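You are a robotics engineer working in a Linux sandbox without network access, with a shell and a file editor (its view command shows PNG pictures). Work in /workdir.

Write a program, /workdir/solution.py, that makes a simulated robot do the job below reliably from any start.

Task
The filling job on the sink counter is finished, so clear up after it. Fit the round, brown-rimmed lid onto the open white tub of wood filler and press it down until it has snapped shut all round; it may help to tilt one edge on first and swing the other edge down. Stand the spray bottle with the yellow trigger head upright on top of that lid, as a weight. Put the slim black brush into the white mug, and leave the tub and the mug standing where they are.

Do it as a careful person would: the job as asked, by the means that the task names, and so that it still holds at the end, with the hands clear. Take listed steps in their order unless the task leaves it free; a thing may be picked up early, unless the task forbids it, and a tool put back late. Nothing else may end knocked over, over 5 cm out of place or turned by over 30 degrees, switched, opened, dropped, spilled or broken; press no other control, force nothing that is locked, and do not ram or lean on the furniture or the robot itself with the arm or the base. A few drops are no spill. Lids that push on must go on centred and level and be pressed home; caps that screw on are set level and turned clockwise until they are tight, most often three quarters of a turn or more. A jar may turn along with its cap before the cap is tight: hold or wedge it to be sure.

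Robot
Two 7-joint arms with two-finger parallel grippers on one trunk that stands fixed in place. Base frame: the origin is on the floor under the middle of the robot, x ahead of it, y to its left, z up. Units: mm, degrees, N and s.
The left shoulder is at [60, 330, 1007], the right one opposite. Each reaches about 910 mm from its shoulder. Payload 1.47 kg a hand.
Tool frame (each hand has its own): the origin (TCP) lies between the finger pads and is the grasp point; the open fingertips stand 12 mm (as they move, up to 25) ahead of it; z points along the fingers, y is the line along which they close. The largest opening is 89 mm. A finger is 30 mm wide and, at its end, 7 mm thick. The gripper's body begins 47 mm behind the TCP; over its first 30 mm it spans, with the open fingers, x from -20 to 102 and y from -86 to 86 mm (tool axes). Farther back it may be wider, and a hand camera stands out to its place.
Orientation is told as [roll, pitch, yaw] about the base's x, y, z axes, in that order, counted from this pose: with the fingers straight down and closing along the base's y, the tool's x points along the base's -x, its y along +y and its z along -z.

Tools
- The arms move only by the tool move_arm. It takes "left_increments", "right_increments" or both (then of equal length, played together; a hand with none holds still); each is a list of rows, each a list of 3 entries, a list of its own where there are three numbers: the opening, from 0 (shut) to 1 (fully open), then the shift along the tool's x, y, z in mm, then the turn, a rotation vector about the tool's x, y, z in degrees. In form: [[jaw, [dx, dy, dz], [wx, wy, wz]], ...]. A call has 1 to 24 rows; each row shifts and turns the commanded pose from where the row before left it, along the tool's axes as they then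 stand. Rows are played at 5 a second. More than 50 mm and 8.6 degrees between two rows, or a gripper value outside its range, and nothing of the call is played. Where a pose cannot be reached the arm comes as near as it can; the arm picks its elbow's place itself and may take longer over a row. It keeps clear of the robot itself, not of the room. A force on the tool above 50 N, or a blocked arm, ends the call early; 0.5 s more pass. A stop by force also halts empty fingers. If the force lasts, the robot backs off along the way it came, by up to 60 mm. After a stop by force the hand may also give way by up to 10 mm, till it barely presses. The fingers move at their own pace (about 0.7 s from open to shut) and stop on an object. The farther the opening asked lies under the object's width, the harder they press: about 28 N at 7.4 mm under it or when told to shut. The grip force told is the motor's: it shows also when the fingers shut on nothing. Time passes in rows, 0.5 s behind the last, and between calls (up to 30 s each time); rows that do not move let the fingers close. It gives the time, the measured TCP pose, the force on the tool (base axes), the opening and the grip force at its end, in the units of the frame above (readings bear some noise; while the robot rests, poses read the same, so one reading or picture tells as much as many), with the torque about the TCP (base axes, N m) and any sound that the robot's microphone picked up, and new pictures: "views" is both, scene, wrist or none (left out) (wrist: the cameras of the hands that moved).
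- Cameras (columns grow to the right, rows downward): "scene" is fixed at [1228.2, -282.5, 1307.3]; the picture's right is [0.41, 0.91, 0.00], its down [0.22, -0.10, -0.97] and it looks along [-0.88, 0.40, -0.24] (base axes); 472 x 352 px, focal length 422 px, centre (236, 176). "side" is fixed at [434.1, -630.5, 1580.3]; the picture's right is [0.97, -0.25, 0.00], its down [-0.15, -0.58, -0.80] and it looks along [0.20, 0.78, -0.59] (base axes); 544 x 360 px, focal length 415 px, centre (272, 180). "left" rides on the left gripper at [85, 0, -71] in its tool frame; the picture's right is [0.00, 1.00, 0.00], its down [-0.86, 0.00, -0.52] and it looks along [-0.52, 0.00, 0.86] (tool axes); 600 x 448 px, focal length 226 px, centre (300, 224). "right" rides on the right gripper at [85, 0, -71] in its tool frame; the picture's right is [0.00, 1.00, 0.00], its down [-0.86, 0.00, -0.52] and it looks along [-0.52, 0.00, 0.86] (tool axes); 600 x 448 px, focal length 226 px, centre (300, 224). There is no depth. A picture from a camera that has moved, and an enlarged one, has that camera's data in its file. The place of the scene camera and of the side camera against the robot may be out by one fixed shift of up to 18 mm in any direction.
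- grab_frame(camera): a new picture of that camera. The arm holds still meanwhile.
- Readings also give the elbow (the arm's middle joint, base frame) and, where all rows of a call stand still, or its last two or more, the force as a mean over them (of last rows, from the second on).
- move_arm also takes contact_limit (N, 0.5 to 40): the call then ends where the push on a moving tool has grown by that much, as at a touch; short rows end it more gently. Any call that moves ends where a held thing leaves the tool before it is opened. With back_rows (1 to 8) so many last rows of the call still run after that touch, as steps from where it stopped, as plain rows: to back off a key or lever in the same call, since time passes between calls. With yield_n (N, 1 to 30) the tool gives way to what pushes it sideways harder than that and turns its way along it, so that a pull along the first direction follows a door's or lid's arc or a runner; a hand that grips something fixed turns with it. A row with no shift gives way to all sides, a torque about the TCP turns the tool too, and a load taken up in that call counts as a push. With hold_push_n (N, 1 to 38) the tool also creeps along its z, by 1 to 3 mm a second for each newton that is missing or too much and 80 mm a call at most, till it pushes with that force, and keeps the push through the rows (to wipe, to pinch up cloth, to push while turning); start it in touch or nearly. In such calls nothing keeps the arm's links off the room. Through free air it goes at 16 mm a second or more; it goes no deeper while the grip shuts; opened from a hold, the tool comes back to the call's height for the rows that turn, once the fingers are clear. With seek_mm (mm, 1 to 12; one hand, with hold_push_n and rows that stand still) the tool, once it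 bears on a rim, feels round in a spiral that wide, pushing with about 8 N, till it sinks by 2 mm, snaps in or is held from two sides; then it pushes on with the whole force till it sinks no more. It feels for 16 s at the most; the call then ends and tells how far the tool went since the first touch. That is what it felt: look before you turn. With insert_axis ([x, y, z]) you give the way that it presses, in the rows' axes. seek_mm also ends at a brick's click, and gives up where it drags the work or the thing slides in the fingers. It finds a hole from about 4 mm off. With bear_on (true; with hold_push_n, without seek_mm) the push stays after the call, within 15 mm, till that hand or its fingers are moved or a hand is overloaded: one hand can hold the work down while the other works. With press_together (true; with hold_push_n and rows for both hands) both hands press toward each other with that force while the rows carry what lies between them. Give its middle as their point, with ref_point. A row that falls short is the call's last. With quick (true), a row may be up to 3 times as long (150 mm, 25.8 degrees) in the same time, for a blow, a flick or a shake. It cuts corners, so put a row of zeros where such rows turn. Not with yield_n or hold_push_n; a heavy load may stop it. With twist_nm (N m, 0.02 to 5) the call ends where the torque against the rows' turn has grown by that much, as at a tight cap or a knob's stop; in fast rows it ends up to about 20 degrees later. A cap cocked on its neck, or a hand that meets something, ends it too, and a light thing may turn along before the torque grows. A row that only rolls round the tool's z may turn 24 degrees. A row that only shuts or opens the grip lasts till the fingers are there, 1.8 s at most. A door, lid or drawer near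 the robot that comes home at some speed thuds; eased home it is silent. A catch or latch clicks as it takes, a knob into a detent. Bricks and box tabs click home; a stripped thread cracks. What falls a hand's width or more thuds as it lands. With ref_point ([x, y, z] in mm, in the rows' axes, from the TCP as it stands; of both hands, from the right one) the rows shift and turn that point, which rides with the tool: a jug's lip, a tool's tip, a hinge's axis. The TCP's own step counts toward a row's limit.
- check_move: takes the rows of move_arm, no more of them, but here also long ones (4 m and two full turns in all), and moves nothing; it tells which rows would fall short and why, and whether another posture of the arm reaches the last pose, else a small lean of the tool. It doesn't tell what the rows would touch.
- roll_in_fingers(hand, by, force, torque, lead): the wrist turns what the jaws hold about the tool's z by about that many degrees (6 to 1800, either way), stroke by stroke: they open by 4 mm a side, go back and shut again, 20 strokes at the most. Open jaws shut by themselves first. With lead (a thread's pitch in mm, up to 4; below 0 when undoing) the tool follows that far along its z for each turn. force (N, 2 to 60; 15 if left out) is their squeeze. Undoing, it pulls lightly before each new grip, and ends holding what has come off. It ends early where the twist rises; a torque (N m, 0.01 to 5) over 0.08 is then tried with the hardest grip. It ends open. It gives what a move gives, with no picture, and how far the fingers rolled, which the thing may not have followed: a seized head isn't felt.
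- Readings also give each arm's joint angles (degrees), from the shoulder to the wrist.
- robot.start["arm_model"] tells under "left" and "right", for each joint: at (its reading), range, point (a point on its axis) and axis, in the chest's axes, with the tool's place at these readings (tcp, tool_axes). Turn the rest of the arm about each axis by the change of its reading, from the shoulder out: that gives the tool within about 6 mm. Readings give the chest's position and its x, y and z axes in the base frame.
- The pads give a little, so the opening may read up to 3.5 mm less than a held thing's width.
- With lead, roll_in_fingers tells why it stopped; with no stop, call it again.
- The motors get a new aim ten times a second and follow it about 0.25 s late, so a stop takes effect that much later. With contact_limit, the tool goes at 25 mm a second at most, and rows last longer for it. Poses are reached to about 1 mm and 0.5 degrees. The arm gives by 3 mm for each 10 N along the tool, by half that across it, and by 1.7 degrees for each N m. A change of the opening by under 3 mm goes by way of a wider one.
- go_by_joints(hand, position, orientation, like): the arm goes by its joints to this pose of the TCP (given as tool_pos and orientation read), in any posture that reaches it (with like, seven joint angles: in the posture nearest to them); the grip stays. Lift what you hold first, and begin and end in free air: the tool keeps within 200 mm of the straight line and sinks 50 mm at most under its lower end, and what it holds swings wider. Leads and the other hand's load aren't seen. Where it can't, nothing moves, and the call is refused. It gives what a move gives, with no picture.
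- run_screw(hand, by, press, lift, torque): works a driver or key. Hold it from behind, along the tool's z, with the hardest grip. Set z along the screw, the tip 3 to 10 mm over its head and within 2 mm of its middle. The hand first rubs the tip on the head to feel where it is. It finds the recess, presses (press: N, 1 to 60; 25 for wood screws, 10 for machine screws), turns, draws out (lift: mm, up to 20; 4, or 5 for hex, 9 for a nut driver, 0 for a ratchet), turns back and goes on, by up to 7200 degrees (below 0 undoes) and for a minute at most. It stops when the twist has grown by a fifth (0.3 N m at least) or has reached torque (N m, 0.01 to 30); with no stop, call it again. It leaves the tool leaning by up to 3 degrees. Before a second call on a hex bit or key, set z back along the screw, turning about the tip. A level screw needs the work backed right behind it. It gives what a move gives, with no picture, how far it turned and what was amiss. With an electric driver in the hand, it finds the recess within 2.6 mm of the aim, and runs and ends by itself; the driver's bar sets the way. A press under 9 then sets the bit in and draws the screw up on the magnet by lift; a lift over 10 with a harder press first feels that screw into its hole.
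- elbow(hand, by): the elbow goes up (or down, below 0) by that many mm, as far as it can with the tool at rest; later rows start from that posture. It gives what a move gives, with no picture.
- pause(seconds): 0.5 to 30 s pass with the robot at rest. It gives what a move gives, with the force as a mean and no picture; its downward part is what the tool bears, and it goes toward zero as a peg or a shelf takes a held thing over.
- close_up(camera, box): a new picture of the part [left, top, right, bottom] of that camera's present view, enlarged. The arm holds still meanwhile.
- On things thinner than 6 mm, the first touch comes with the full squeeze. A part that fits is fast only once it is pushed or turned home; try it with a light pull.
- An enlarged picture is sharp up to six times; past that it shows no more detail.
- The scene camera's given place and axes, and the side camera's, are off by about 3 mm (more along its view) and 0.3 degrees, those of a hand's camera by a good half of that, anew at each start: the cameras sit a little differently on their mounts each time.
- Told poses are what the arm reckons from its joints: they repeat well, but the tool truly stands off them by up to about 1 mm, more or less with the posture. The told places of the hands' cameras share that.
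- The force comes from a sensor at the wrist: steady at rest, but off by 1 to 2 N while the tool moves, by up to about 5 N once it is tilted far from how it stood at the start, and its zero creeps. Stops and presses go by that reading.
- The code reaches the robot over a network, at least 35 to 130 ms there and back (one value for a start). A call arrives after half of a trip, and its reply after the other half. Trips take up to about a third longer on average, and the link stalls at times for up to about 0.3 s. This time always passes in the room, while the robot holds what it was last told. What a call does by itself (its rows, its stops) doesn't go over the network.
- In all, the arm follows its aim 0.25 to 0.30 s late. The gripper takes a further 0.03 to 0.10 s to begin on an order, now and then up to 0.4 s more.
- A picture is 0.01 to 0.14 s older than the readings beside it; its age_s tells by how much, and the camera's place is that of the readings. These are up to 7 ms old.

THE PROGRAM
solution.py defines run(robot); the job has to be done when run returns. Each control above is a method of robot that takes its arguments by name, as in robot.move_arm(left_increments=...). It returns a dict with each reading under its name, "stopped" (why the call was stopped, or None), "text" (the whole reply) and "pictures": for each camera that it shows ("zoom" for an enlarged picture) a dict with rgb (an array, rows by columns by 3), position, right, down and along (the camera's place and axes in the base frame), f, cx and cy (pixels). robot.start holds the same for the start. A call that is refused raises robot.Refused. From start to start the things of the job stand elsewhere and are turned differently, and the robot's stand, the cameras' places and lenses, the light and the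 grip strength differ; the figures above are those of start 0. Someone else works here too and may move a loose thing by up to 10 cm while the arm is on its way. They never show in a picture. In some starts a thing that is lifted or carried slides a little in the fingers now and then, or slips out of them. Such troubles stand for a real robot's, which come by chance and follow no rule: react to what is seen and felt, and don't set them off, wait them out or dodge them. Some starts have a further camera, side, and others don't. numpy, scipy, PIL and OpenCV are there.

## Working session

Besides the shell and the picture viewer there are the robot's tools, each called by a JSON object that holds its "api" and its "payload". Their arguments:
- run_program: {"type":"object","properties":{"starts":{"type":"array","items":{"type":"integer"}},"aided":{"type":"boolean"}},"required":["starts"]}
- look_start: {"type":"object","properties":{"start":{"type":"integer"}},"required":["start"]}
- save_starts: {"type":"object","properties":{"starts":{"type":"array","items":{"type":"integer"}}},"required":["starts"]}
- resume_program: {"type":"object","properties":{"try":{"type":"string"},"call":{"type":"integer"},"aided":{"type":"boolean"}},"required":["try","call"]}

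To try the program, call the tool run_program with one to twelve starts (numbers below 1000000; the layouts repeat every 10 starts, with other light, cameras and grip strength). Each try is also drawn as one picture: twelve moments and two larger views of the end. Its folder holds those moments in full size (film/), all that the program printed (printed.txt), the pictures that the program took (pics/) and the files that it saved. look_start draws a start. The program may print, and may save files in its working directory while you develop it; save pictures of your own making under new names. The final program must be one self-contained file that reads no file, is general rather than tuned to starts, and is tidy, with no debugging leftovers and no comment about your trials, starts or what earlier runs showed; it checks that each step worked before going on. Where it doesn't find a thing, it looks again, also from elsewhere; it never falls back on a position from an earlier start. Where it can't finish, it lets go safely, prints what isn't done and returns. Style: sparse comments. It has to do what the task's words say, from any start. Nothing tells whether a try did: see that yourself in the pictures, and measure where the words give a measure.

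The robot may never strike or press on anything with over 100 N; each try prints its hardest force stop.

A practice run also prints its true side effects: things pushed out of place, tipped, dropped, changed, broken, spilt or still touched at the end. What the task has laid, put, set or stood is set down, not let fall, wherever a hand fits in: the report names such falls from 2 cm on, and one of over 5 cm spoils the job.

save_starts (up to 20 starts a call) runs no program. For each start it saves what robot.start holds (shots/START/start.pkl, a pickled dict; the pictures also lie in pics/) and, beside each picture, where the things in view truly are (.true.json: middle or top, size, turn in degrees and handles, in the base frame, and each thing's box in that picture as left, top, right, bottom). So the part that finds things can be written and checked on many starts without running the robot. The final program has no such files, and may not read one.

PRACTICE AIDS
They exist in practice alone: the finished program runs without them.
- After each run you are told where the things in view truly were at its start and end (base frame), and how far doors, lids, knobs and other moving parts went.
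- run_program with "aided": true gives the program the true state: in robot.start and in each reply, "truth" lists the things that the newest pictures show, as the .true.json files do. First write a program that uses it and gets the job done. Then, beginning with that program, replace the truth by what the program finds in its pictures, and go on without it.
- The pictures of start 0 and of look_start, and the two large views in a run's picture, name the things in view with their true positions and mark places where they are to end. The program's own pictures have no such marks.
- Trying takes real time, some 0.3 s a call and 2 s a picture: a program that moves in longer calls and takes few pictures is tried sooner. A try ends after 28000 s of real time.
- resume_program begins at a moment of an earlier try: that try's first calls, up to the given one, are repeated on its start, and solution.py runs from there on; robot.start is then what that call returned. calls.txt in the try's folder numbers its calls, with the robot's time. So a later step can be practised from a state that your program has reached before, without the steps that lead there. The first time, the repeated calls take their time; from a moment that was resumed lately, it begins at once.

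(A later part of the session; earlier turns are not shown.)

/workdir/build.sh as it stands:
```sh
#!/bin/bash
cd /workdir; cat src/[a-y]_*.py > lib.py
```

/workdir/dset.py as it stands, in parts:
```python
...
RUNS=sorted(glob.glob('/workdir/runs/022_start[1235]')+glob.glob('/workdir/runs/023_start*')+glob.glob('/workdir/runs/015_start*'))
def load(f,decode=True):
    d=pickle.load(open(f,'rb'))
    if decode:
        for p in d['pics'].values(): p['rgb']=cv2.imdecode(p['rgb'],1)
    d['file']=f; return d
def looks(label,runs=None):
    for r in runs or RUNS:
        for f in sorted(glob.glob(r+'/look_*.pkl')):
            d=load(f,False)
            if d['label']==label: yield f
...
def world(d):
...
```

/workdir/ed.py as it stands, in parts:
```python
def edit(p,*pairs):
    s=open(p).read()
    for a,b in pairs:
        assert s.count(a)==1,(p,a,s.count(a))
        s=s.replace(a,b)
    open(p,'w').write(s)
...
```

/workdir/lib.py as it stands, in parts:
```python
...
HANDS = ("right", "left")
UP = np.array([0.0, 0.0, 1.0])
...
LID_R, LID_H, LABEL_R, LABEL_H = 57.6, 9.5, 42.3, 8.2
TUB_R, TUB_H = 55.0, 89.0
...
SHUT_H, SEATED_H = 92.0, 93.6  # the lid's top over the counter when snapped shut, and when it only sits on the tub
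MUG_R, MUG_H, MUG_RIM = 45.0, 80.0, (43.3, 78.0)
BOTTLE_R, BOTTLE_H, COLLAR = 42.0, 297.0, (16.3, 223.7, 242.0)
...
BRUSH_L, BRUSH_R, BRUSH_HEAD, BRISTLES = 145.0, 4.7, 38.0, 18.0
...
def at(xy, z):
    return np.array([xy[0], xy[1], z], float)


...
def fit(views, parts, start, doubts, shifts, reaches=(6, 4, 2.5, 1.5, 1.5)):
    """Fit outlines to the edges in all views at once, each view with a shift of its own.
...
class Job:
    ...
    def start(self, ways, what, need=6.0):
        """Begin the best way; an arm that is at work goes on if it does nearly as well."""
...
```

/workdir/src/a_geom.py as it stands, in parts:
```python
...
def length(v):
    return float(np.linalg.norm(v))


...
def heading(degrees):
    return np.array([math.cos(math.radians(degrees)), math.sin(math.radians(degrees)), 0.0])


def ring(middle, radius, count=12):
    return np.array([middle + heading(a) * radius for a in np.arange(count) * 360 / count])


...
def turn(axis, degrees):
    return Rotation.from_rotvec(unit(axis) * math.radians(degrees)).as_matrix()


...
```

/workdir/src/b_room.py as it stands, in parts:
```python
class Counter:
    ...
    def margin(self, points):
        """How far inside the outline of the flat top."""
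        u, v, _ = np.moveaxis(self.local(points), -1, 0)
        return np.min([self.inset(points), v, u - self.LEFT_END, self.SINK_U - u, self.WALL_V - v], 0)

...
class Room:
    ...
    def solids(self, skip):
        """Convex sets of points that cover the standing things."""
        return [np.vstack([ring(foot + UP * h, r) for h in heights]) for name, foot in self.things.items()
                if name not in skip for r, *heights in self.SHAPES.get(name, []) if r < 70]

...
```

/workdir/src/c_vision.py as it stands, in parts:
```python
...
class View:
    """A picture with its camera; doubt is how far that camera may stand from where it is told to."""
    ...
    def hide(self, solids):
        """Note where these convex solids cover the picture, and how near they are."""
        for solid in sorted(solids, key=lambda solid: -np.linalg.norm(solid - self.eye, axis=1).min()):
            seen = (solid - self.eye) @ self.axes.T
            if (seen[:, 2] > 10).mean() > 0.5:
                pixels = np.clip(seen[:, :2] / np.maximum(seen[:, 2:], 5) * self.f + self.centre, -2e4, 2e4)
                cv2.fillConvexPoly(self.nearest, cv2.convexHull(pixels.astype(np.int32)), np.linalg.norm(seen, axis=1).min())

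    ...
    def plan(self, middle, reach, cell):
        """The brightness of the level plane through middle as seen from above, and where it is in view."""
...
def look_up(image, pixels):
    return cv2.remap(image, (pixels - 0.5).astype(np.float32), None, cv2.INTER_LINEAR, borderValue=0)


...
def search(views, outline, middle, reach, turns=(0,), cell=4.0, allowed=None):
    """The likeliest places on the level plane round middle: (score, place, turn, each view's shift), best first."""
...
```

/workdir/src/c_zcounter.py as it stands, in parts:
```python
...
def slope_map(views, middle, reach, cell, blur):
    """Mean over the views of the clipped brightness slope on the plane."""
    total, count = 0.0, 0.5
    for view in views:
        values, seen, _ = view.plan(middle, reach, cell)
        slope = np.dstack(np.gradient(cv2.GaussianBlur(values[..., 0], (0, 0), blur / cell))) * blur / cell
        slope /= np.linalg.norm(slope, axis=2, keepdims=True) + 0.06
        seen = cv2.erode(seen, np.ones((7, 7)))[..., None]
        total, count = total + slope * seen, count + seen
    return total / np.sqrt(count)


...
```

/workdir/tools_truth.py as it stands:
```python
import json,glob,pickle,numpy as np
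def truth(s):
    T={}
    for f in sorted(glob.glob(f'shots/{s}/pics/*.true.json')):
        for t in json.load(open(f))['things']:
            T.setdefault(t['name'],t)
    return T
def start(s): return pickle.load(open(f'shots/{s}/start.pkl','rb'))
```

```bash
cd /workdir && cat src/g_job.py
```

```text
# ---------------------------------------------------------------- the job

class Job:
    def __init__(self, robot):
        self.room = Room()
        self.things = self.room.things
        self.arms = [Arm(robot, self.room, hand) for hand in HANDS]
        self.arms[0].other, self.arms[1].other = self.arms[::-1]
        self.eyes = Eyes(robot, self.room, self.arms)
        self.waiting = {}
        self.top_felt = False

    def busy(self, arms):
        return [arm for arm in arms if length(arm.pos - self.waiting.get(arm.hand, np.zeros(3))) > 5]

    def glance(self, arm, bearing):
        for way in best_ways(glance_ways(arm, bearing), 15, from_here=True)[:1]:
            arm.play([way.stops[1].pose], 30, 8)

    def withdraw(self):
        """Send the free arms to where they are out of the way and watch the counter."""
        middle = at(np.mean(list(self.things.values()), 0), self.room.counter.top + 40)
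        for arm in self.busy(arm for arm in self.arms if not arm.load):
            begin(watch_ways(arm, middle), "a place to wait", 25)
            self.waiting[arm.hand] = arm.pos

    def start(self, ways, what, need=6.0):
        """Begin the best way; an arm that is at work goes on if it does nearly as well."""
        own = [way for way in ways if [way.arm] == self.busy(self.arms)]
        if own:
            try:
                return begin(own, what, need, least=45)
            except Failed:
                pass
        self.withdraw()
        return begin(ways, what, need)

    def locate(self, name):
        """Where the thing is now; looks from other places if it is not seen from here."""
        if not self.eyes.find(name):
            self.withdraw()
            if not self.eyes.find(name) and not self.look_round(name):
                raise Failed(f"the {name} is nowhere to be seen")
        return self.things[name]

    def look_round(self, name):
        return False

    def drift(self, name):
        """How far the thing stands from where it was last seen."""
        before = self.things[name]
        return self.locate(name) - before

    def has_moved(self, name, tolerance=8.0):
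        """Whether the thing is seen elsewhere; a hand that hides it does not count as that."""
        before = self.things[name]
        if self.eyes.find(name) and length((self.things[name] - before)[:2]) > tolerance:
            return True
        self.things[name] = before
        return False

    def put_back(self, arm):
        """Set the held thing down where it was taken."""
        load = arm.load
        above, down, away = load.way_back
        if load.name == "brush":
            begin([Way(arm, [above])], "the place of the brush", 0)
            arm.feel(down.pose[0] - above.pose[0] - UP * 4, 3.0, 3.0)
        else:
            rot = self.upright(arm, down.pose[1]) if load.name == "bottle" else down.pose[1]
            if length((arm.pos - above.pose[0])[:2]) > 20:
                arm.shift(UP * 35, step=12)
            arm.move((at(above.pose[0], max(arm.aim[0][2], above.pose[0][2])), rot), step=20, degrees=4)
            arm.feel(UP * (down.pose[0][2] - arm.aim[0][2] - 6), 3.0, 3.0)
        arm.release(away.opening)
        self.things[load.name] = load.home
        arm.shift(away.pose[0] - down.pose[0], step=10)

    # The lid

    def pinch_spot(self):
        """A place at the front edge that the lid can slide to and be pinched at."""
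        counter, lid = self.room.counter, self.things["lid"]
        best = (-np.inf, None)
        for along in (0, 40, -40, 80, -80, 120, 160, -120, 200, 250):
            spot = lid + counter.edge * along + counter.inward * (LID_INSET - counter.inset(lid))
            path = np.linspace(lid, spot, 12) + UP * 5
            gaps = np.min([self.room.thing_distance(name, path) for name in self.things if name != "lid"]
                          + [counter.SINK_U - counter.local(path)[:, 0]], 0) - LID_R
            if not LID_R < (spot - counter.corner) @ counter.edge < counter.EDGE_LENGTH - LID_R:
                continue
            self.things["lid"] = spot
            ways = best_ways(lid_ways(self.arms, self.room, spot), 3)
            self.things["lid"] = lid
            if ways:
                worth = ways[0].worth - 0.05 * abs(along) + 2 * min(0, gaps.min() - min(gaps[0], 8))
                best = max(best, (worth, spot), key=lambda pair: pair[0])
            if best[0] > 45:
                break
        if best[1] is None:
            raise Failed("there is no place at the counter's edge where the lid can be pinched")
        return best[1]

    def touch(self, way, spot, depth=8.0):
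        """Feel with the fingertips for the surface at the spot; gives its height."""
        arm = way.arm
        arm.move((spot + way.offset + UP * depth, arm.aim[1]), step=15)
        if not arm.feel(-UP * (depth + 6)):
            arm.shift(UP * 45)
            raise Failed("the fingertips did not meet the lid")
        return arm.pos[2] - way.offset[2]

    def slide_lid(self):
        """Slide the lid until its rim overhangs the counter's edge."""
        counter = self.room.counter
        spot, way = self.pinch_spot(), None
        for _ in range(10):
            lid = self.things["lid"]
            if abs(counter.inset(lid) - LID_INSET) < 3 and abs((spot - lid) @ counter.edge) < 20:
                return
            finger = UP * LID_H + counter.inward * 10
            if not way:
                way = self.start(fingertip_ways(self.arms, [lid + finger, spot + finger], ["lid"]), "the lid")
                if length(self.drift("lid")) > 15:
                    raise Failed("the lid was moved")
            height = self.touch(way, self.things["lid"] + finger)
            if self.has_moved("lid"):
                way.arm.shift(UP * 50)
                raise Failed("the lid was moved")
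            if not self.top_felt:
                self.room.set_top(height - LID_H + 0.3)
                self.top_felt, spot = True, at(spot, counter.top)
            way.arm.shift(-UP * 5.5)
            way.arm.shift(at(spot - self.things["lid"], 0), step=6)
            way.arm.shift(UP * 50)
            self.things["lid"] = spot
            if length(self.drift("lid")) > 40:
                way = None
        raise Failed("the lid would not slide to the counter's edge")

    def hook_lid(self):
        """Pinch the overhanging rim, hook the far edge on the tub, swing the near edge down and let go."""
        way = self.start(lid_ways(self.arms, self.room, self.things["lid"]), "the lid's rim", 3)
        arm, (before, pinch, lift, rise, above, _, _) = way.arm, way.stops
        if self.has_moved("lid", 6):
            raise Failed("the lid was moved")
        if not arm.play([pinch.pose], 6, 5, contact_limit=6) or self.has_moved("lid", 6):
            arm.move(before.pose, step=10)
            raise Failed("the lid did not come between the fingers")
        arm.take(lift.load, 6, 13, (lift, pinch, before))
        arm.move(lift.pose, step=8)
        arm.move(rise.pose, above.pose, step=20)

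        def hooked(tilt, over, high):
            return hooked_pose(self.things["tub"], above.pose[1], middle, droop, tilt, over, high)

        for _ in range(7):
            middle, droop = self.eyes.held_lid(arm)
            if middle is None:
                self.locate("tub")
                middle, droop = PINCH, 0
            elif length(hooked(0, 0, HOVER)[0] - arm.aim[0]) < 8:
                arm.move(hooked(20, 12, 20), step=10, degrees=4)
                arm.move(hooked(20, 12, -3), hooked(20, 7, -1), step=3)
                arm.move(hooked(20, -2, 0.5), step=1.5)
                arm.move(hooked(10, -1, 0.5), step=2, degrees=1.5)
                if self.eyes.lid_is_hooked(arm):
                    break
                arm.shift(UP * 35, step=10)
            arm.move(hooked(0, 0, HOVER), step=15, degrees=5)
        else:
            raise Failed("the lid could not be lined up with the tub")
        arm.shift(UP * 2)
        arm.release(17)
        self.things["lid"] = self.things["tub"] + UP * (SEATED_H - LID_H)
        arm.shift(-arm.aim[1][:, 2] * 25, step=3)
        arm.shift(-above.pose[1][:, 2] * 25 + UP * 30)

    def nudge_lid(self, low):
        """Push in the side of the lid that hangs over the tub's rim."""
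        way = self.start(nudge_ways(self.arms, self.things["lid"], low), "the lid's low side")
        if not self.has_moved("lid"):
            way.arm.move(way.stops[1].pose, step=10)
            way.arm.play([way.stops[2].pose], 2, 5, contact_limit=8)
            way.arm.move(way.stops[1].pose, way.stops[0].pose, step=10)

    def press(self, way, spot):
        """Press on the spot with about 27 N; gives its height under that force."""
        arm = way.arm
        arm.move((spot + way.offset + UP * 3, arm.aim[1]), step=15)
        rest = arm.force[2]
        for depth in (14, 6, 3, 3):
            if not arm.play([(arm.aim[0] - UP * depth, arm.aim[1])], 2.5, 5) or arm.force[2] - rest > 24:
                break
        height = arm.pos[2] - way.offset[2]
        arm.move((spot + way.offset + UP * 8, arm.aim[1]), step=8)
        return height

    def press_lid(self):
        """Centre the lid on the tub and press it until it has snapped shut all round."""
        top = self.room.counter.top
        for attempt in range(6):
            middle = self.things["lid"] + UP * LID_H
            way = self.start(fingertip_ways(self.arms, [middle, *ring(middle, 44, 4)], ["lid", "tub"]), "the lid on the tub")
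            arm, drift = way.arm, self.drift("lid")
            if self.things["lid"][2] < top + TUB_H / 2:
                raise Failed("the lid has come off the tub")
            if length(drift) > 15:
                continue
            middle = at(middle + drift, top + SEATED_H)
            heights = []
            for spot in ring(middle, 44, 4):
                heights.append(self.touch(way, spot, 16 if len(heights) < 2 else max(heights) + 4 - middle[2] + np.ptp(heights)))
                arm.shift(UP * 18)
            print("rim", np.array(heights) - top)
            if np.ptp(heights) > 1.3 and attempt < 4:
                arm.shift(UP * 30)
                self.nudge_lid(unit(np.array([heights[2] - heights[0], heights[3] - heights[1], 1e-6])))
                self.locate("lid")
                continue
            middle[2] = np.mean(heights)
            heights = [self.press(way, spot) - top for spot in (middle, *ring(middle, 44, 4))]
            arm.shift(UP * 35)
            print("pressed", np.array(heights), [arm.snaps for arm in self.arms])
            if max(heights) < SHUT_H + (3.0 if any(arm.snaps for arm in self.arms) else -1.5):
                self.things["lid"] = at(self.things["lid"], top + SHUT_H - LID_H)
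                self.things["tub"] = at(self.things["lid"], top)
                return
        raise Failed("the lid has not snapped shut")

    def close_tub(self):
        if self.locate("lid")[2] < self.room.counter.top + TUB_H / 2:
            self.locate("tub")
            self.slide_lid()
            self.hook_lid()
        self.press_lid()

    # The bottle

    def swing(self, arm):
        """How far to the side the held bottle's weight hangs from where it should."""
        force, moment = (arm.weigh() - arm.load.tare) @ arm.rot.T
        if force[2] > -3:
            return np.zeros(3), False
        return at(np.cross(force, moment) / (force @ force) - arm.rot[:, 2] * NECK_AHEAD, 0), True

    def upright(self, arm, rot):
        """The hand's axes, turned about the vertical as near as rot, with which the held bottle hangs plumb."""
        swing, _ = self.swing(arm)
        if length(swing) < 20:
            return rot
        swing = rot @ arm.rot.T @ swing
        return turn(np.cross(UP, swing), min(25, math.degrees(length(swing) / 170))) @ rot

    def bear(self, arm, pose):
        """Carry the bottle to the pose, and feel on the way whether it still hangs as it was taken."""
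        for part in between(arm.aim, pose, 100, 40):
            arm.move(part, step=20, degrees=4)
            swing, borne = self.swing(arm)
            print("swing", swing, borne, arm.opening)
            if not borne or length(swing) > 20 or arm.opening < arm.held_width - 7:
                raise Failed("the bottle has slid in the fingers")

    def take_bottle(self, goal):
        way = self.start(bottle_ways(self.arms, self.room, goal), "the bottle", 4)
        arm, (before, grasp, lift, rise, *_) = way.arm, way.stops
        drift = self.drift("bottle")
        if length(drift) > 10:
            raise Failed("the bottle was moved")
        for stop in (before, grasp, lift, rise):
            stop.pose = (stop.pose[0] + drift, stop.pose[1])
        arm.move(before.pose)
        for pose in between(before.pose, grasp.pose, 30, 5):
            if not arm.play([pose], 10, 5, contact_limit=4) or self.has_moved("bottle"):
                arm.move(before.pose, step=10)
                raise Failed("the bottle did not come between the fingers")
        lift.load.tare = arm.weigh()
        arm.take(lift.load, NECK_WIDTH - 8, NECK_WIDTH + 6, (lift, grasp, before))
        arm.move(lift.pose, step=5)
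        self.bear(arm, rise.pose)
        return way

    def stand_bottle(self):
        self.withdraw()
        goal = self.locate("lid") + UP * LID_H
        if length(self.locate("bottle") - goal) < 12:
            return
        way = self.take_bottle(goal)
        arm, (*_, above, down, away) = way.arm, way.stops
        for _ in range(3):
            drift = at(self.things["lid"] - goal, 0)
            self.bear(arm, (above.pose[0] + drift, above.pose[1]))
            self.eyes.check("bottle")
            if self.has_moved("lid"):
                continue
            if arm.feel(-UP * 33, 3.0) and not self.has_moved("lid", 12):
                break
            arm.move((above.pose[0] + drift, above.pose[1]), step=10)
        else:
            raise Failed("the bottle did not come to stand on the lid")
        print("down", arm.pos - down.pose[0])
        arm.release(76)
        self.things["bottle"] = goal + drift
        arm.shift(away.pose[0] - down.pose[0], step=12)
        self.withdraw()
        if length(self.locate("lid") + UP * LID_H - self.locate("bottle")) > 12:
            raise Failed("the bottle does not stand on the middle of the lid")

    # The brush

    def brush_way(self):
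        """The best way to pinch the brush among those that let it go into the mug."""
        rated = []
        for way in best_ways(brush_pick_ways(self.arms, self.room), 5)[:14]:
            if rated and max(worth for worth, _ in rated) > way.worth + 66:
                break
            found = best_ways(brush_drop_ways(way.arm, self.things["mug"], way.load))
            if found:
                rated.append((way.worth + found[0].worth, way))
        if not rated:
            raise Failed("there is no way to bring the brush into the mug")
        return max(rated, key=lambda pair: pair[0])[1]

    def take_brush(self):
        way = begin([self.brush_way()], "the brush", 5)
        arm, axis = way.arm, self.room.brush_axis
        if length(self.drift("brush")) > 10 or axis @ self.room.brush_axis < 0.98:
            raise Failed("the brush was moved")
        pos, rot = brush_grip(self.room, *way.grip)
        back = way.stops[0].pose[0] - way.stops[1].pose[0]
        load = brush_load(self.room, way.grip[0], (pos, rot))
        above, down = Stop(pos + back * 0.4, rot, 10, ["counter"], load), Stop(pos, rot, 10)
        away = Stop(pos + back, rot, BRUSH_GAP)
        arm.move(above.pose, step=12)
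        if not self.has_moved("brush"):
            arm.move((pos + UP * 4, rot), step=12)
            if arm.feel(-UP * 7):
                arm.shift(UP * 1.0)
            if arm.pos[2] < pos[2] + 4 and not self.has_moved("brush"):
                print("brush", way.grip, arm.hand, arm.pos - pos)
                arm.take(load, 4, 13, (above, down, away))
                arm.move(above.pose, (pos + back * 1.3, rot), step=10)
                return arm
        arm.move(away.pose, step=12)
        raise Failed("the brush did not come between the fingers")

    def stow_brush(self):
        self.withdraw()
        self.locate("mug")
        self.locate("brush")
        arm = self.take_brush()
        self.eyes.held_brush(arm)
        for _ in range(3):
            way = begin(brush_drop_ways(arm, self.things["mug"], arm.load), "the mug")
            self.eyes.held_brush(arm)
            drift = self.drift("mug")
            if length(drift) > 12:
                continue
            above, (pos, rot), (away, _) = (stop.pose for stop in way.stops)
            arm.move((above[0] + drift, rot))
            met = arm.feel(pos + drift - UP * 8 - arm.aim[0], 2.0, 4)
            print("in mug", met, arm.pos - pos - drift, arm.opening)
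            if not self.has_moved("mug", 15) and met and arm.pos[2] < pos[2] + 25:
                break
            arm.move((above[0] + drift, rot), step=10)
        else:
            raise Failed("the brush did not go into the mug")
        arm.shift(UP * 2)
        arm.release(22)
        del self.things["brush"]
        arm.shift(away - pos, step=8)
        self.withdraw()
        self.eyes.check("mug")

    def recover(self):
        """Set down what is held and bring the arms back."""
        for _ in range(3):
            try:
                for arm in self.arms:
                    if arm.load:
                        self.put_back(arm)
                return self.withdraw()
            except Failed as trouble:
                print(trouble)

    def persist(self, step, tries=6):
        """Do the step; after a mishap, begin it anew."""
        for _ in range(tries):
            try:
                step()
                return True
            except Failed as trouble:
                print(trouble)
                self.recover()
        return False
```

```bash
cd /workdir && cat deveyes.py sol_dev.py dset.py devworld.py t_det.py t_sum.py devres.py ed.py
```

```text
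from devworld import *
import lib,pickle,os
SIZE={'lid':(59,10),'tub':(55,89),'mug':(42,80),'bottle':(44,297),'brush':(75,10)}
class TruthEyes(Eyes):
    n=0
    def state(self):
        return {h:dict(pos=a.pos,rot=a.rot,opening=a.opening,posture=a.posture,load=a.load and (a.load.name,a.load.points)) for h,a in self.arms.items()}
    def dump(self,label,pics,T):
        self.n+=1
        for p in pics.values():
            p['rgb']=cv2.imencode('.png',p['rgb'])[1]
        pickle.dump(dict(label=label,pics=pics,truth=T,arms=self.state(),things=dict(self.room.things),axis=self.room.brush_axis),open('look_%03d.pkl'%self.n,'wb'))
    def shoot(self,name,cams=None,margin=25):
        foot=self.room.things[name]; r,h=SIZE[name]
        for a in self.arms.values():
            if a.load and a.load.name==name:
                P=a.pos+a.load.points@a.rot.T; foot=at(P.mean(0),P[:,2].min()); h=max(h,P[:,2].max()-foot[2])
        pts=np.vstack([ring(foot+UP*z,r+margin) for z in (-10,h+10)]); pics={}; T={}
        for c in cams or self.first:
            rep=self.zoom(c,pts)
            if rep: pics[c]=dict(rep['pictures']['zoom']); T.update(tr(rep))
        self.dump(name if margin<50 else 'wide_'+name,pics,T); return T
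    def check(self,name):
        T=self.shoot(name); t=T.get(NAMES[name])
        if not t: print('unseen',name); return False
        old=self.room.things[name]
        for a in self.arms.values():
            if a.load and a.load.name==name: print('  in hand',name,(np.array(t['centre'])-a.pos)@a.rot)
        if not any(a.load and a.load.name==name for a in self.arms.values()):
            set_truth(self.room,{NAMES[name]:t})
            if name=='lid' and t['centre'][2]>1000: self.room.things[name][2]=t['centre'][2]-5
        print('  %.0f saw'%max(a.reply['clock'] for a in self.arms.values()),name,t['centre'],'tilt',t['tilt'],'yaw',t['yaw'],t['foot_top_z'],'moved %.0f'%length(old-self.room.things[name]))
        return True
    find=check
    def held_lid(self,arm):
        rep=self.robot.grab_frame(camera=arm.hand); T=tr(rep)
        self.dump('pair',{arm.hand:dict(rep['pictures'][arm.hand])},T)
        P=np.vstack([arm.pos+arm.load.points@arm.rot.T]+[ring(self.room.things['tub']+UP*z,62) for z in (0,89)])
        rep=self.zoom(arm.hand,P); T.update(tr(rep)); self.dump('pair',{arm.hand:dict(rep['pictures']['zoom'])},T)
        set_truth(self.room,{NAMES['tub']:T[NAMES['tub']]})
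        m=(np.array(T['lid']['centre'])-arm.pos)@arm.rot; print('  in hand',m,'tilt',T['lid']['tilt'])
        droop=T['lid']['tilt']; m[2]+=62*(1-math.cos(math.radians(droop))); m[1]=PINCH[1]
        return m,droop
    def held_brush(self,arm):
        T=self.shoot('brush'); t=T.get(NAMES['brush'])
        if t: print('  brush in hand',(np.array(t['centre'])-arm.pos)@arm.rot,'expected',arm.load.points[3],t['tilt'],t['foot_top_z'],'ends expected z',(arm.pos+arm.load.points[[0,-1]]@arm.rot.T)[:,2])
    def full(self,label):
        pics={};T={}
        for c in self.first:
            rep=self.robot.grab_frame(camera=c); pics[c]=dict(rep['pictures'][c]); T.update(tr(rep))
        self.dump(label,pics,T)
def dev_run(robot):
    lib.Eyes=TruthEyes
    job=Job(robot); T=tr(robot.start); room,_=make(robot,T); job.room.counter=room.counter; set_truth(job.room,T)
    pickle.dump({k:v for k,v in robot.start.items() if k!='pictures'},open('start.pkl','wb'))
    job.eyes.dump('start',{c:dict(p) for c,p in robot.start['pictures'].items()},T)
    counter,things=job.room.counter,dict(job.things); job.room.counter=None; job.things.clear()
    for pair in ((-55,35),(10,-25)):
        for a,b in zip(job.arms,pair): job.glance(a,b); print('glance',a.hand,b,azimuth(a.rot@CAMERA_AXES[2]),a.pos)
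        job.eyes.full('survey')
    job.room.counter=counter; job.things.update(things)
    job.withdraw(); job.eyes.full('watch')
    for n in job.things: job.eyes.shoot(n,margin=125)
    try:
        for step in (job.close_tub,job.stand_bottle,job.stow_brush):
            job.persist(step,3); print(step.__name__,'done',max(a.reply['clock'] for a in job.arms))
    except Failed as e: print('GAVE UP',e)
    job.eyes.full('end')
import sys
sys.path.insert(0,'/workdir')
from deveyes import *
def run(robot):
    dev_run(robot)
import pickle,glob,cv2,numpy as np,functools
from devworld import *
RUNS=sorted(glob.glob('/workdir/runs/022_start[1235]')+glob.glob('/workdir/runs/023_start*')+glob.glob('/workdir/runs/015_start*'))
def load(f,decode=True):
    d=pickle.load(open(f,'rb'))
    if decode:
        for p in d['pics'].values(): p['rgb']=cv2.imdecode(p['rgb'],1)
    d['file']=f; return d
def looks(label,runs=None):
    for r in runs or RUNS:
        for f in sorted(glob.glob(r+'/look_*.pkl')):
            d=load(f,False)
            if d['label']==label: yield f
def true_foot(d,name):
    t=d['truth'].get(NAMES[name])
    if not t: return None
    r=Room(); set_truth(r,{NAMES[name]:t}); p=r.things[name]
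    if name=='lid': p[2]=t['centre'][2]-4.7
    return p
import tools_truth as tt, os
@functools.lru_cache(None)
def start_of(run): return pickle.load(open(run+'/start.pkl','rb'))
def world(d):
    S=start_of(os.path.dirname(d['file'])); room=Room(); arms=[Arm(Fake(S),room,h) for h in HANDS]
    for a in arms:
        st=d['arms'][a.hand]; a.pos,a.rot,a.opening,a.posture=st['pos'],st['rot'],st['opening'],st['posture']
        if st['load']: a.load=Load(st['load'][0],np.zeros((1,3)),(a.pos,a.rot)); a.load.points=st['load'][1]
    arms[0].other,arms[1].other=arms[1],arms[0]
    room.things.update(d['things']); room.brush_axis=d['axis']
    for k in list(room.things):
        p=true_foot(d,k)
        if p is not None: room.things[k]=p
    return room,arms
def views_of(d,name,cams=None):
    room,arms=world(d); out=[]
    skip={'lid':('lid','tub'),'tub':('lid','tub')}.get(name,(name,))
    for c,p in d['pics'].items():
        if cams and c not in cams: continue
        v=View(p,c,2.0 if c in HANDS else 10.0); v.hide(arms[0].solids()+arms[1].solids()+room.solids(skip)); out.append(v)
    return out
def true_pose(d,name):
    p=true_foot(d,name)
    if p is None: return None
    t=d['truth'][NAMES[name]]; yaw=t['yaw']+(180 if name=='bottle' else 0)
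    if t['tilt']>1 or any(a['load'] and a['load'][0]==name for a in d['arms'].values()): return None
    out={'lid':lid_outline,'tub':tub_outline,'mug':mug_outline,'bottle':bottle_outline,'brush':brush_outline}[name]
    if name=='lid' and p[2]>1000: out=shut_outline
    if name=='lid': p[2]=945 if p[2]<1000 else t['foot_top_z'][0]+.3
    if name=='brush' and t['foot_top_z'][0]>950: return None
    return out,p,yaw
def draw(v,outline,pose,size=(450,336),text=''):
    im=v.rgb.copy(); pr=Probes(v,outline,pose); off,clear,seen=pr.measure(1.5); px=pr.place(pr.points,.8)
    im[v.nearest<pr.range]=(im[v.nearest<pr.range]*.6+[0,0,100]).astype(np.uint8)
    for p,n,o,c,s in zip(px,pr.normals,off,clear,seen):
        if abs(p).max()>3000: continue
        col=(0,255,0) if c>.5 and abs(o)<1.7*math.hypot(.6,.4*pr.scale) else (255,0,0) if s else (120,120,255)
        cv2.line(im,tuple(np.int32((p-.5)*16)),tuple(np.int32((p-.5+n*5)*16)),col,1,cv2.LINE_AA,4)
    im=cv2.resize(im,size,interpolation=cv2.INTER_AREA); cv2.putText(im,text,(3,14),0,.45,(255,255,0)); return im
def sheet(ims,n=4,f='/workdir/pics/m.png'):
    ims=list(ims); ims+=[ims[0]*0]*(-len(ims)%n)
    cv2.imwrite(f,np.vstack([np.hstack(ims[i:i+n]) for i in range(0,len(ims),n)])[...,::-1])
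from lib import *
CORN={0:(435,-319),1:(432,-385),2:(405,-359),3:(400,-355),4:(94,-535),5:(403,-356),6:(403,-354),7:(470,-357),8:(372,-390),9:(401,-356)}
BOT={0:(662,207),1:(617,182),2:(611,188),3:(572,175),4:(615,-320),5:(624,175),6:(630,169),7:(695,175),8:(590,138),9:(578,181)}
NAMES={'lid':'lid','tub':'wood filler tub','mug':'enamel mug','bottle':'spray bottle of green cleaner','brush':'black detail brush'}
def set_truth(room,T):
    for k,n in NAMES.items():
        if n in T:
            room.things[k]=at(T[n]['centre'],T[n]['foot_top_z'][0])
            if k=='mug': room.things[k]-=heading(T[n]['yaw'])*15
            if k=='brush': room.brush_axis=heading(T[n]['yaw']); room.things[k][2]=950; room.things[k]+=np.cross(UP,room.brush_axis)*6.8-room.brush_axis*3.5
def make(robot,T):
    room=Room(); b=np.array(T[NAMES['bottle']]['centre'][:2])
    k=min(BOT,key=lambda k:length(b-BOT[k]))
    room.counter=Counter(at(CORN[k],945),-90.2 if k==4 else -45.2); set_truth(room,T)
    arms=[Arm(robot,room,h) for h in HANDS]; arms[0].other,arms[1].other=arms[1],arms[0]
    return room,arms
class Fake:
    def __init__(s,start): s.start=start
def park(arm):
    sg=1 if arm.hand=='left' else -1
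    q,ok=arm.chain.solve(arm.posture[None],np.array([200,sg*480,1300.]),turn(UP,sg*30)@TOOL_DOWN,30)
    arm.posture=q[0]; p,R=arm.chain.forward(q)[:2]; arm.pos,arm.rot=p[0],R[0]; arm.aim=(p[0],R[0])
import devlib
np.set_printoptions(precision=1,suppress=True)
def tr(reply): return {t['name']:t for t in reply['truth']}
def ring(c,r,n=12): return np.array([c+heading(a)*r for a in np.arange(0,360,360/n)])
def snap(robot,P,r,label,cams=('scene','side'),names=('lid','tub')):
    for c in cams:
        if c in robot.start['pictures']:
            pic=robot.start['pictures'][c]; u=devlib.proj(pic,P); H,W=pic['rgb'].shape[:2]; s=pic['f']*r/((np.asarray(P)-pic['position'])@pic['along'])
            sx=min(s*W/H,W/2); sy=sx*H/W
            cx=np.clip(u[0],sx,W-sx); cy=np.clip(u[1],sy,H-sy)
            rep=robot.close_up(camera=c,box=[int(cx-sx),int(cy-sy),int(cx+sx),int(cy+sy)])
    T=tr(rep)
    print(label,[(n,T[NAMES[n]]['centre'],T[NAMES[n]]['tilt'],T[NAMES[n]]['foot_top_z']) for n in names if NAMES[n] in T])
    return T
def extra(rep):
    return [l for l in rep['text'].split('\n') if not l.startswith(('left_','right_','clock','chest','left joints','right joints'))]
def rest(arm):
    sg=1 if arm.hand=='left' else -1
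    begin([Way(arm,[Stop(np.array([x,sg*y,1300.]),turn(UP,sg*yaw)@TOOL_DOWN,arm.asked)]) for x in (200,280) for y in (330,420,500) for yaw in (0,30)],'rest',25)
def tip_ways(arms,points,lift=35,touch=('lid',)):
    ways=[]
    for arm in arms:
        out=unit(at(points[0]-arm.chain.shoulder,0))
        for lean in (0,15,30):
            for yaw in range(-90,91,30):
                R=turn(np.cross(UP,out),-lean)@turn(UP,azimuth(out)+yaw)@TOOL_DOWN
                low=max(np.array([[x,y,24.8] for x in(-15,15) for y in (-7,7)])@-R[2]); off=-R[:,2]*24.8; off[2]=low
                st=[Stop(points[0]+off+UP*lift,R,0)]+[Stop(p+off,R,0,touch) for p in points]+[Stop(points[-1]+off+UP*lift,R,0,touch)]
                ways.append(Way(arm,st,lean*.3+abs(yaw)*.03,off=off))
    return ways
from dset import *
import sys,time
name=sys.argv[1]; res=[]
TURNS={'bottle':range(0,360,30),'brush':range(0,360,5)}.get(name,(0,))
rng=np.random.default_rng(0)
def one(vs,out,pk):
    sc,place,deg,sh=pk
    x,sh,shares=fit(vs,lambda x:[(out,(at(x,place[2]),turn(UP,x[2])))],[*place[:2],deg],[20,20,20],sh)
    return sc,x,shares[:,0],sh
for lab in sys.argv[2:]:
  for f in looks(lab):
    d=load(f); tp=true_pose(d,name)
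    if not tp or name=='tub' and any(a['load'] for a in d['arms'].values()): continue
    if name=='tub' and (true_foot(d,'lid') if 'lid' in d['truth'] else d['things']['lid'])[2]>1000: continue
    out,p,yaw=tp; vs=views_of(d,name); t0=time.time()
    reach=45 if lab==name else 130
    pks=search(vs,out,p+at(rng.uniform(-1,1,2)*reach*.4,0),reach,TURNS); t1=time.time()
    rs=[one(vs,out,pk) for pk in pks]
    line=f[14:-4].replace('look_','')+' %.1fs'%(t1-t0)
    for sc,x,sh,_ in rs:
        e=length(x[:2]-p[:2]); ey=(x[2]-yaw+180)%360-180 if len(TURNS)>1 else 0
        line+=' | %.2f e%.1f y%.0f '%(sc,e,ey)+' '.join('%s%d/%d'%(v.camera[:2],q[1]*100,q[0]*100) for v,q in zip(vs,sh))
        res.append((f,e,ey,sc,sh,[v.camera for v in vs]))
    if not rs: res.append((f,999,0,0,np.zeros((1,2)),['none']))
    print(line,flush=True)
pickle.dump(res,open('/tmp/det_%s.pkl'%name,'wb'))
import pickle,sys,numpy as np
for name in sys.argv[1:]:
    R=pickle.load(open('/tmp/det_%s.pkl'%name,'rb')); by={}
    for r in R: by.setdefault(r[0],[]).append(r)
    def q(r): 
        sh=r[4]; return np.maximum(sh[:,1]-.3*sh[:,0],0).sum(), (sh[:,1]-.3*sh[:,0]).max()
    T=[];F=[];miss=0
    for f,rs in by.items():
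        ok=lambda r:r[1]<12 and abs(r[2])<25
        g=[r for r in rs if ok(r)]; b=[r for r in rs if r[1]>20 and r[1]<999]
        if not ok(rs[0]): miss+=1; print('  first peak wrong',f[14:],round(rs[0][1]),round(rs[0][2]),len(g))
        if g: T.append((g[0][3],*q(g[0]),g[0][1],abs(g[0][2])))
        F+=[(r[3],*q(r)) for r in b]
    T=np.array(T);F=np.array(F); np.set_printoptions(precision=2,suppress=True)
    print(name,len(by),'miss',miss); print(' true pct 0,2,10,50,95,100\n',np.percentile(T,[0,2,10,50,95,100],axis=0).T); print(' false 50,90,99,100',len(F),'\n',np.percentile(F,[50,90,99,100],axis=0).T if len(F) else '')
from deveyes import *
def resumed(robot,s):
    S=pickle.load(open('/workdir/shots/%d/start.pkl'%s,'rb'))
    robot.start['pictures']=S['pictures']
    for k in S: robot.start.setdefault(k,S[k])
    robot.start.update({k:v for k,v in robot.pause(seconds=.5).items() if k not in('pictures',)})
    T={}
    for c in S['pictures']: T.update({t['name']:t for t in json.load(open('/workdir/shots/%d/pics/000_%s.true.json'%(s,c)))['things']})
    return make(robot,T)
import json
def edit(p,*pairs):
    s=open(p).read()
    for a,b in pairs:
        assert s.count(a)==1,(p,a,s.count(a))
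        s=s.replace(a,b)
    open(p,'w').write(s)
def span(p,a,b,new):
    s=open(p).read(); i=s.index(a); j=s.index(b,i) if b else len(s)
    open(p,'w').write(s[:i]+new+s[j:])
```

View /workdir/start0/pics/000_side.png

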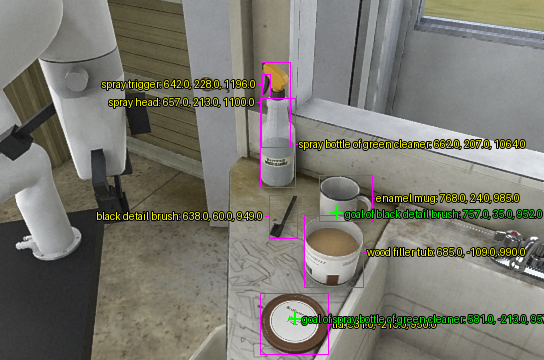

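View /workdir/start0/pics/000_right.png

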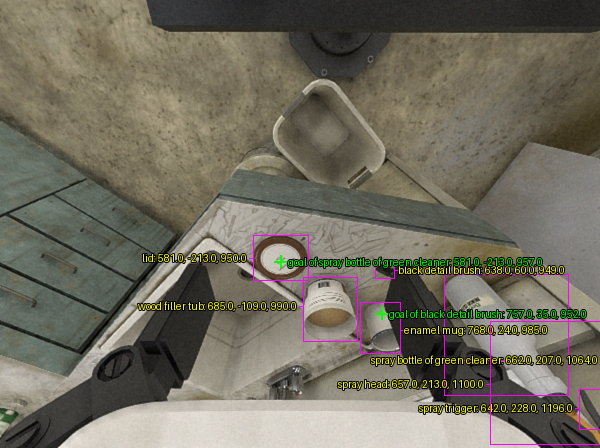

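```bash
cd /workdir && cat > src/f_eyes.py <<'EOF'


# ---------------------------------------------------------------- finding things

OUTLINES = {"lid": lid_outline, "tub": tub_outline, "mug": mug_outline, "bottle": bottle_outline, "brush": brush_outline}
TURNS = {"bottle": range(0, 360, 30), "brush": range(0, 360, 6)}
EXTENTS = {"lid": (LID_R, -10, 20), "tub": (TUB_R, 0, TUB_H), "mug": (MUG_R, 40, MUG_H + 10),
           "bottle": (45, 190, BOTTLE_H + 10), "brush": (BRUSH_L / 2, -5, 5)}
LIKELY, SURE = 0.3, 0.55  # merits from which a sight counts, and from which no wider search is needed


def merit_of(shares):
    """How well an outline fits, from its shares in each view."""
    each = shares[:, 1] - 0.3 * shares[:, 0]
    return float(np.sum(np.where(each > 0, each, each / 2)))


class Sight:
    """An outline fitted to the views, from a peak of the search."""

    def __init__(self, views, outline, peak, height_doubt=0.01):
        _, place, degrees, shifts = peak
        x, self.shifts, shares = fit(views, lambda x: [(outline, (x[:3], turn(UP, x[3])))], [*place, degrees],
                                     [30, 30, height_doubt, 20], shifts)
        self.views, self.foot, self.degrees, self.shares = views, x[:3], x[3], shares[:, 0]
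        self.merit = merit_of(self.shares)


class Eyes:
    """Takes the pictures and keeps the room's things where they are seen."""

    def __init__(self, robot, room, arms):
        self.robot, self.room = robot, room
        self.arms = {arm.hand: arm for arm in arms}
        self.first = robot.start["pictures"]
        self.mounts, self.offsets = {}, {}
        for hand, arm in self.arms.items():
            picture = self.first[hand]
            axes = np.array([picture["right"], picture["down"], picture["along"]])
            self.mounts[hand] = ((picture["position"] - arm.pos) @ arm.rot, axes @ arm.rot)
        self.overview = [self.view(camera, picture) for camera, picture in self.first.items()]

    def view(self, camera, picture, skip=()):
        view = View(picture, camera, 2.0 if camera in self.arms else 4.0 if camera in self.offsets else 10.0)
        view.eye = view.eye - self.offsets.get(camera, 0)
        view.hide([solid for arm in self.arms.values() for solid in arm.solids()] + self.room.solids(skip))
        return view

    def lens(self, camera):
        """The camera as it stands now, with its first picture."""
        picture = dict(self.first[camera])
        if camera in self.arms:
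            arm, (place, axes) = self.arms[camera], self.mounts[camera]
            picture["position"] = arm.pos + arm.rot @ place
            picture["right"], picture["down"], picture["along"] = axes @ arm.rot.T
        return picture

    def look(self, points, skip):
        """New views, enlarged on the points, from the cameras that show some of them."""
        views = []
        for camera in self.first:
            view = self.view(camera, self.lens(camera), skip)
            pixels = view.pixels(points)
            if np.mean(look_up(view.nearest, pixels[None]) > length(points.mean(0) - view.eye) - 60) < 0.1:
                continue
            pixels = np.clip(pixels[pixels[:, 0] > -1e4], 0, view.size)
            low, high = pixels.min(0), pixels.max(0)
            half = view.size / 2 * np.clip(((high - low) / view.size).max(), 1 / 5, 1)
            middle = np.clip((low + high) / 2, half, view.size - half)
            box = np.round(np.concatenate([middle - half, middle + half])).astype(int).tolist()
            views.append(self.view(camera, self.robot.close_up(camera=camera, box=box)["pictures"]["zoom"], skip))
        return views

    def look_at(self, name, middle, reach):
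        radius, low, high = EXTENTS[name]
        points = [ring(middle + UP * h, (radius + reach) * share) for h in (low, high) for share in (0.3, 0.65, 1)]
        return self.look(np.vstack(points), (name, "tub") if name == "lid" else (name,))

    def spot(self, name, views, middle, reach):
        """The best sight of the thing within reach of middle, at any level it can stand at."""
        counter, levels = self.room.counter, [(OUTLINES[name], BRUSH_R if name == "brush" else 0)]
        levels += {"lid": [(shut_outline, SHUT_H - LID_H)], "bottle": [(bottle_outline, SHUT_H)]}.get(name, [])
        sights = []
        for outline, height in levels:
            if reach > 50 or abs(counter.top + height - middle[2]) < 20:
                peaks = search(views, outline, at(middle, counter.top + height), reach, TURNS.get(name, (0,)), 4.0,
                               lambda places: counter.margin(places) > -25)
                sights += [Sight(views, outline, peak) for peak in peaks if peak[0] > peaks[0][0] / 2]
        return max(sights, key=lambda sight: sight.merit, default=None)

    def note(self, name, sight):
        self.room.things[name] = sight.foot
        if name == "brush":
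            self.room.brush_axis = heading(sight.degrees)
        if name == "lid" and sight.foot[2] > self.room.counter.top + TUB_H / 2:
            self.room.things["tub"] = at(sight.foot, self.room.counter.top)

    def calibrate(self, sight):
        """Learn how far off the fixed cameras stand from a thing that a hand's camera has seen too."""
        good = [(view.camera, shift) for view, shift, share in zip(sight.views, sight.shifts, sight.shares) if share[1] > 0.45]
        if any(camera in self.arms for camera, _ in good):
            self.offsets.update({camera: self.offsets.get(camera, 0) + shift for camera, shift in good if camera not in self.arms})

    def find(self, name, everywhere=False):
        """Look for the thing where it was, then round that place; tells whether it was found."""
        counter, last = self.room.counter, self.room.things.get(name)
        sight = None if last is None else self.spot(name, self.look_at(name, last, 25), last, 16)
        if not sight or sight.merit < SURE:
            middle, reach = (counter.corner + counter.axes @ [-130, 290, 0], 380) if everywhere or last is None else (last, 130)
            sight = self.spot(name, self.look_at(name, middle, reach), middle, reach) or sight
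            if not sight or sight.merit < LIKELY / 2:
                return False
            sight = self.spot(name, self.look_at(name, sight.foot, 25), sight.foot, 16)
        if not sight or sight.merit < LIKELY:
            return False
        self.note(name, sight)
        self.calibrate(sight)
        return True
EOF
python - <<'EOF'
from ed import *
edit('/workdir/src/c_zcounter.py',
('''        values, seen, _ = view.plan(middle, reach, cell)
        slope = np.dstack(np.gradient(cv2.GaussianBlur(values[..., 0], (0, 0), blur / cell))) * blur / cell''',
'''        brightness, seen = view.plan(middle, reach, cell)
        slope = np.dstack(np.gradient(cv2.GaussianBlur(brightness, (0, 0), blur / cell))) * blur / cell'''),
('seen = cv2.erode(seen, np.ones((7, 7)))[..., None]','seen = cv2.erode(seen.astype(np.float32), np.ones((7, 7)))[..., None]'))
EOF
./build.sh
cat > t_sweep.py <<'EOF'
from dset import *
import time,sys
def sets(run):
    ds=[load(f) for lab in ('start','survey') for f in looks(lab,[run])]
    views=[]
    for d in ds:
        room,arms=world(d)
        for c,p in d['pics'].items():
            if c not in HANDS and d is not ds[-1]: continue
            v=View(p,c,2. if c in HANDS else 10.); v.hide(arms[0].solids()+arms[1].solids()); views.append(v)
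    T={}
    for d in ds: T.update(d['truth'])
    return views,T
if __name__=='__main__':
  for run in RUNS:
    if '023' not in run: continue
    views,T=sets(run); t0=time.time()
    for v in views: v.doubt=10
    print(run,T['lid']['centre'])
    for z in range(830,1090,25):
        pk=search(views,lid_outline,np.array([250,0,z]),800,cell=8.,allowed=lambda p:(np.hypot(p[...,0],p[...,1])<1000)&(np.hypot(p[...,0],p[...,1])>300)&(p[...,0]>-100))
        print('  ',z,[(round(float(p[0]),2),p[1][:2].round().tolist()) for p in pk])
    print(time.time()-t0)
EOF
OMP_NUM_THREADS=1 python t_sweep.py
```

```text
/workdir/runs/023_start10 [581.0, -213.0, 950.0]
   830 []
   855 []
   880 []
   905 [(1.11, [622.0, -228.0]), (0.65, [598.0, -220.0]), (0.39, [630.0, -204.0])]
   930 [(2.28, [582.0, -212.0]), (1.54, [606.0, -220.0]), (1.18, [574.0, -188.0])]
   955 [(3.32, [574.0, -204.0]), (1.38, [566.0, -228.0]), (1.15, [550.0, -196.0])]
   980 [(0.82, [542.0, -196.0]), (0.4, [566.0, -204.0]), (0.02, [30.0, 364.0])]
   1005 [(0.02, [54.0, 348.0]), (0.02, [30.0, 364.0]), (0.02, [-74.0, -796.0])]
   1030 [(0.02, [-26.0, 412.0]), (0.02, [70.0, 324.0]), (0.01, [-50.0, -740.0])]
   1055 [(0.03, [-10.0, -516.0]), (0.02, [14.0, 364.0]), (0.02, [-26.0, -684.0])]
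   1080 [(0.02, [-2.0, 388.0]), (0.01, [78.0, 316.0]), (0.01, [-26.0, 404.0])]
19.826733112335205
/workdir/runs/023_start17 [613.0, -245.0, 950.0]
   830 []
   855 []
   880 [(0.05, [670.0, -252.0])]
   905 [(1.06, [646.0, -268.0]), (0.59, [654.0, -244.0])]
   930 [(2.6, [614.0, -244.0]), (1.59, [638.0, -252.0]), (1.34, [606.0, -268.0])]
   955 [(3.67, [606.0, -244.0]), (2.29, [582.0, -236.0]), (1.56, [614.0, -220.0])]
   980 [(1.27, [574.0, -228.0]), (0.73, [598.0, -220.0]), (0.15, [590.0, -260.0])]
   1005 [(0.01, [78.0, 324.0]), (0.0, [86.0, 300.0]), (0.0, [46.0, 340.0])]
   1030 [(0.05, [-2.0, 380.0]), (0.04, [-18.0, 404.0]), (0.01, [14.0, 356.0])]
   1055 [(0.05, [38.0, 332.0]), (0.03, [62.0, 316.0]), (0.03, [14.0, 348.0])]
   1080 [(0.02, [38.0, 340.0]), (0.02, [22.0, 364.0]), (0.01, [62.0, 332.0])]
18.855644464492798
/workdir/runs/023_start4 [260.0, -559.0, 950.0]
   830 [(0.02, [-2.0, -660.0]), (0.02, [-2.0, -788.0]), (0.02, [-2.0, -692.0])]
   855 [(0.02, [6.0, -676.0]), (0.02, [46.0, -756.0]), (0.02, [-98.0, 812.0])]
   880 [(0.02, [14.0, -740.0]), (0.02, [14.0, -708.0]), (0.02, [-66.0, 716.0])]
   905 [(0.54, [270.0, -564.0]), (0.46, [262.0, -588.0]), (0.24, [286.0, -596.0])]
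   930 [(1.71, [262.0, -564.0]), (0.55, [254.0, -540.0]), (0.48, [254.0, -588.0])]
   955 [(2.31, [262.0, -556.0]), (0.91, [238.0, -564.0]), (0.78, [270.0, -580.0])]
   980 [(0.57, [254.0, -556.0]), (0.31, [246.0, -532.0]), (0.17, [230.0, -564.0])]
   1005 [(0.02, [30.0, -668.0]), (0.02, [-98.0, -524.0]), (0.02, [30.0, 444.0])]
   1030 [(0.03, [230.0, -596.0]), (0.03, [62.0, 340.0]), (0.03, [78.0, 300.0])]
   1055 [(0.02, [-90.0, -532.0]), (0.01, [-74.0, -556.0]), (0.01, [-50.0, -580.0])]
   1080 [(0.02, [-98.0, -548.0]), (0.01, [-74.0, -564.0]), (0.01, [-50.0, -588.0])]
18.783140420913696
/workdir/runs/023_start6 [546.0, -249.0, 950.0]
   830 [(0.01, [-26.0, -444.0]), (0.01, [14.0, -452.0])]
   855 [(0.02, [-10.0, -444.0]), (0.01, [14.0, -452.0]), (0.0, [-42.0, -460.0])]
   880 [(0.02, [6.0, -444.0]), (0.0, [-18.0, -436.0]), (0.0, [-98.0, 460.0])]
   905 [(1.31, [574.0, -276.0]), (0.5, [566.0, -252.0]), (0.23, [598.0, -268.0])]
   930 [(2.56, [558.0, -260.0]), (2.15, [534.0, -252.0]), (0.68, [566.0, -236.0])]
   955 [(3.35, [542.0, -252.0]), (2.09, [518.0, -244.0]), (1.24, [550.0, -228.0])]
   980 [(1.15, [518.0, -228.0]), (0.68, [526.0, -252.0]), (0.44, [494.0, -236.0])]
   1005 [(0.01, [-2.0, 372.0]), (0.01, [22.0, 348.0]), (0.0, [46.0, -324.0])]
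   1030 [(0.0, [30.0, 356.0]), (0.0, [22.0, 388.0]), (0.0, [-2.0, 420.0])]
   1055 [(0.02, [6.0, -412.0]), (0.01, [30.0, -404.0]), (0.0, [38.0, 356.0])]
   1080 [(0.01, [70.0, 292.0]), (0.0, [22.0, 388.0]), (0.0, [54.0, 348.0])]
18.905590772628784
/workdir/runs/023_start8 [508.0, -281.0, 950.0]
   830 []
   855 [(0.01, [-98.0, -420.0])]
   880 [(0.01, [-82.0, -420.0]), (0.01, [-98.0, 580.0]), (0.0, [-90.0, 556.0])]
   905 [(1.38, [542.0, -300.0]), (0.59, [518.0, -292.0]), (0.01, [-66.0, -428.0])]
   930 [(2.48, [510.0, -284.0]), (1.58, [534.0, -292.0]), (0.84, [502.0, -260.0])]
   955 [(3.53, [502.0, -276.0]), (1.95, [526.0, -268.0]), (1.4, [494.0, -300.0])]
   980 [(1.7, [486.0, -268.0]), (0.6, [502.0, -292.0]), (0.29, [510.0, -260.0])]
   1005 [(0.03, [-90.0, 492.0]), (0.03, [-74.0, 460.0]), (0.02, [-66.0, 484.0])]
   1030 [(0.03, [-26.0, 404.0]), (0.03, [-34.0, 428.0]), (0.02, [-66.0, -764.0])]
   1055 [(0.04, [22.0, 348.0]), (0.03, [38.0, 324.0]), (0.02, [-50.0, -724.0])]
   1080 [(0.03, [70.0, 292.0]), (0.02, [-26.0, -676.0]), (0.02, [70.0, 324.0])]
20.774262189865112
/workdir/runs/023_start9 [496.0, -240.0, 950.0]
   830 []
   855 []
   880 [(0.44, [542.0, -276.0]), (0.01, [-74.0, -300.0])]
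   905 [(2.01, [518.0, -252.0]), (1.33, [542.0, -260.0]), (0.91, [510.0, -276.0])]
   930 [(3.14, [502.0, -244.0]), (1.44, [494.0, -268.0]), (1.4, [526.0, -228.0])]
   955 [(3.27, [486.0, -236.0]), (2.2, [510.0, -244.0]), (1.12, [478.0, -260.0])]
   980 [(1.42, [470.0, -220.0]), (0.55, [478.0, -252.0]), (0.12, [454.0, -244.0])]
   1005 [(0.02, [-10.0, 380.0]), (0.02, [-2.0, 348.0]), (0.01, [22.0, 356.0])]
   1030 [(0.02, [22.0, 340.0]), (0.01, [-58.0, -316.0]), (0.01, [46.0, 324.0])]
   1055 [(0.01, [30.0, 300.0]), (0.01, [-74.0, -772.0]), (0.01, [-90.0, -748.0])]
   1080 [(0.02, [-66.0, -700.0]), (0.02, [-58.0, -724.0]), (0.01, [-74.0, -676.0])]
21.77157211303711
```

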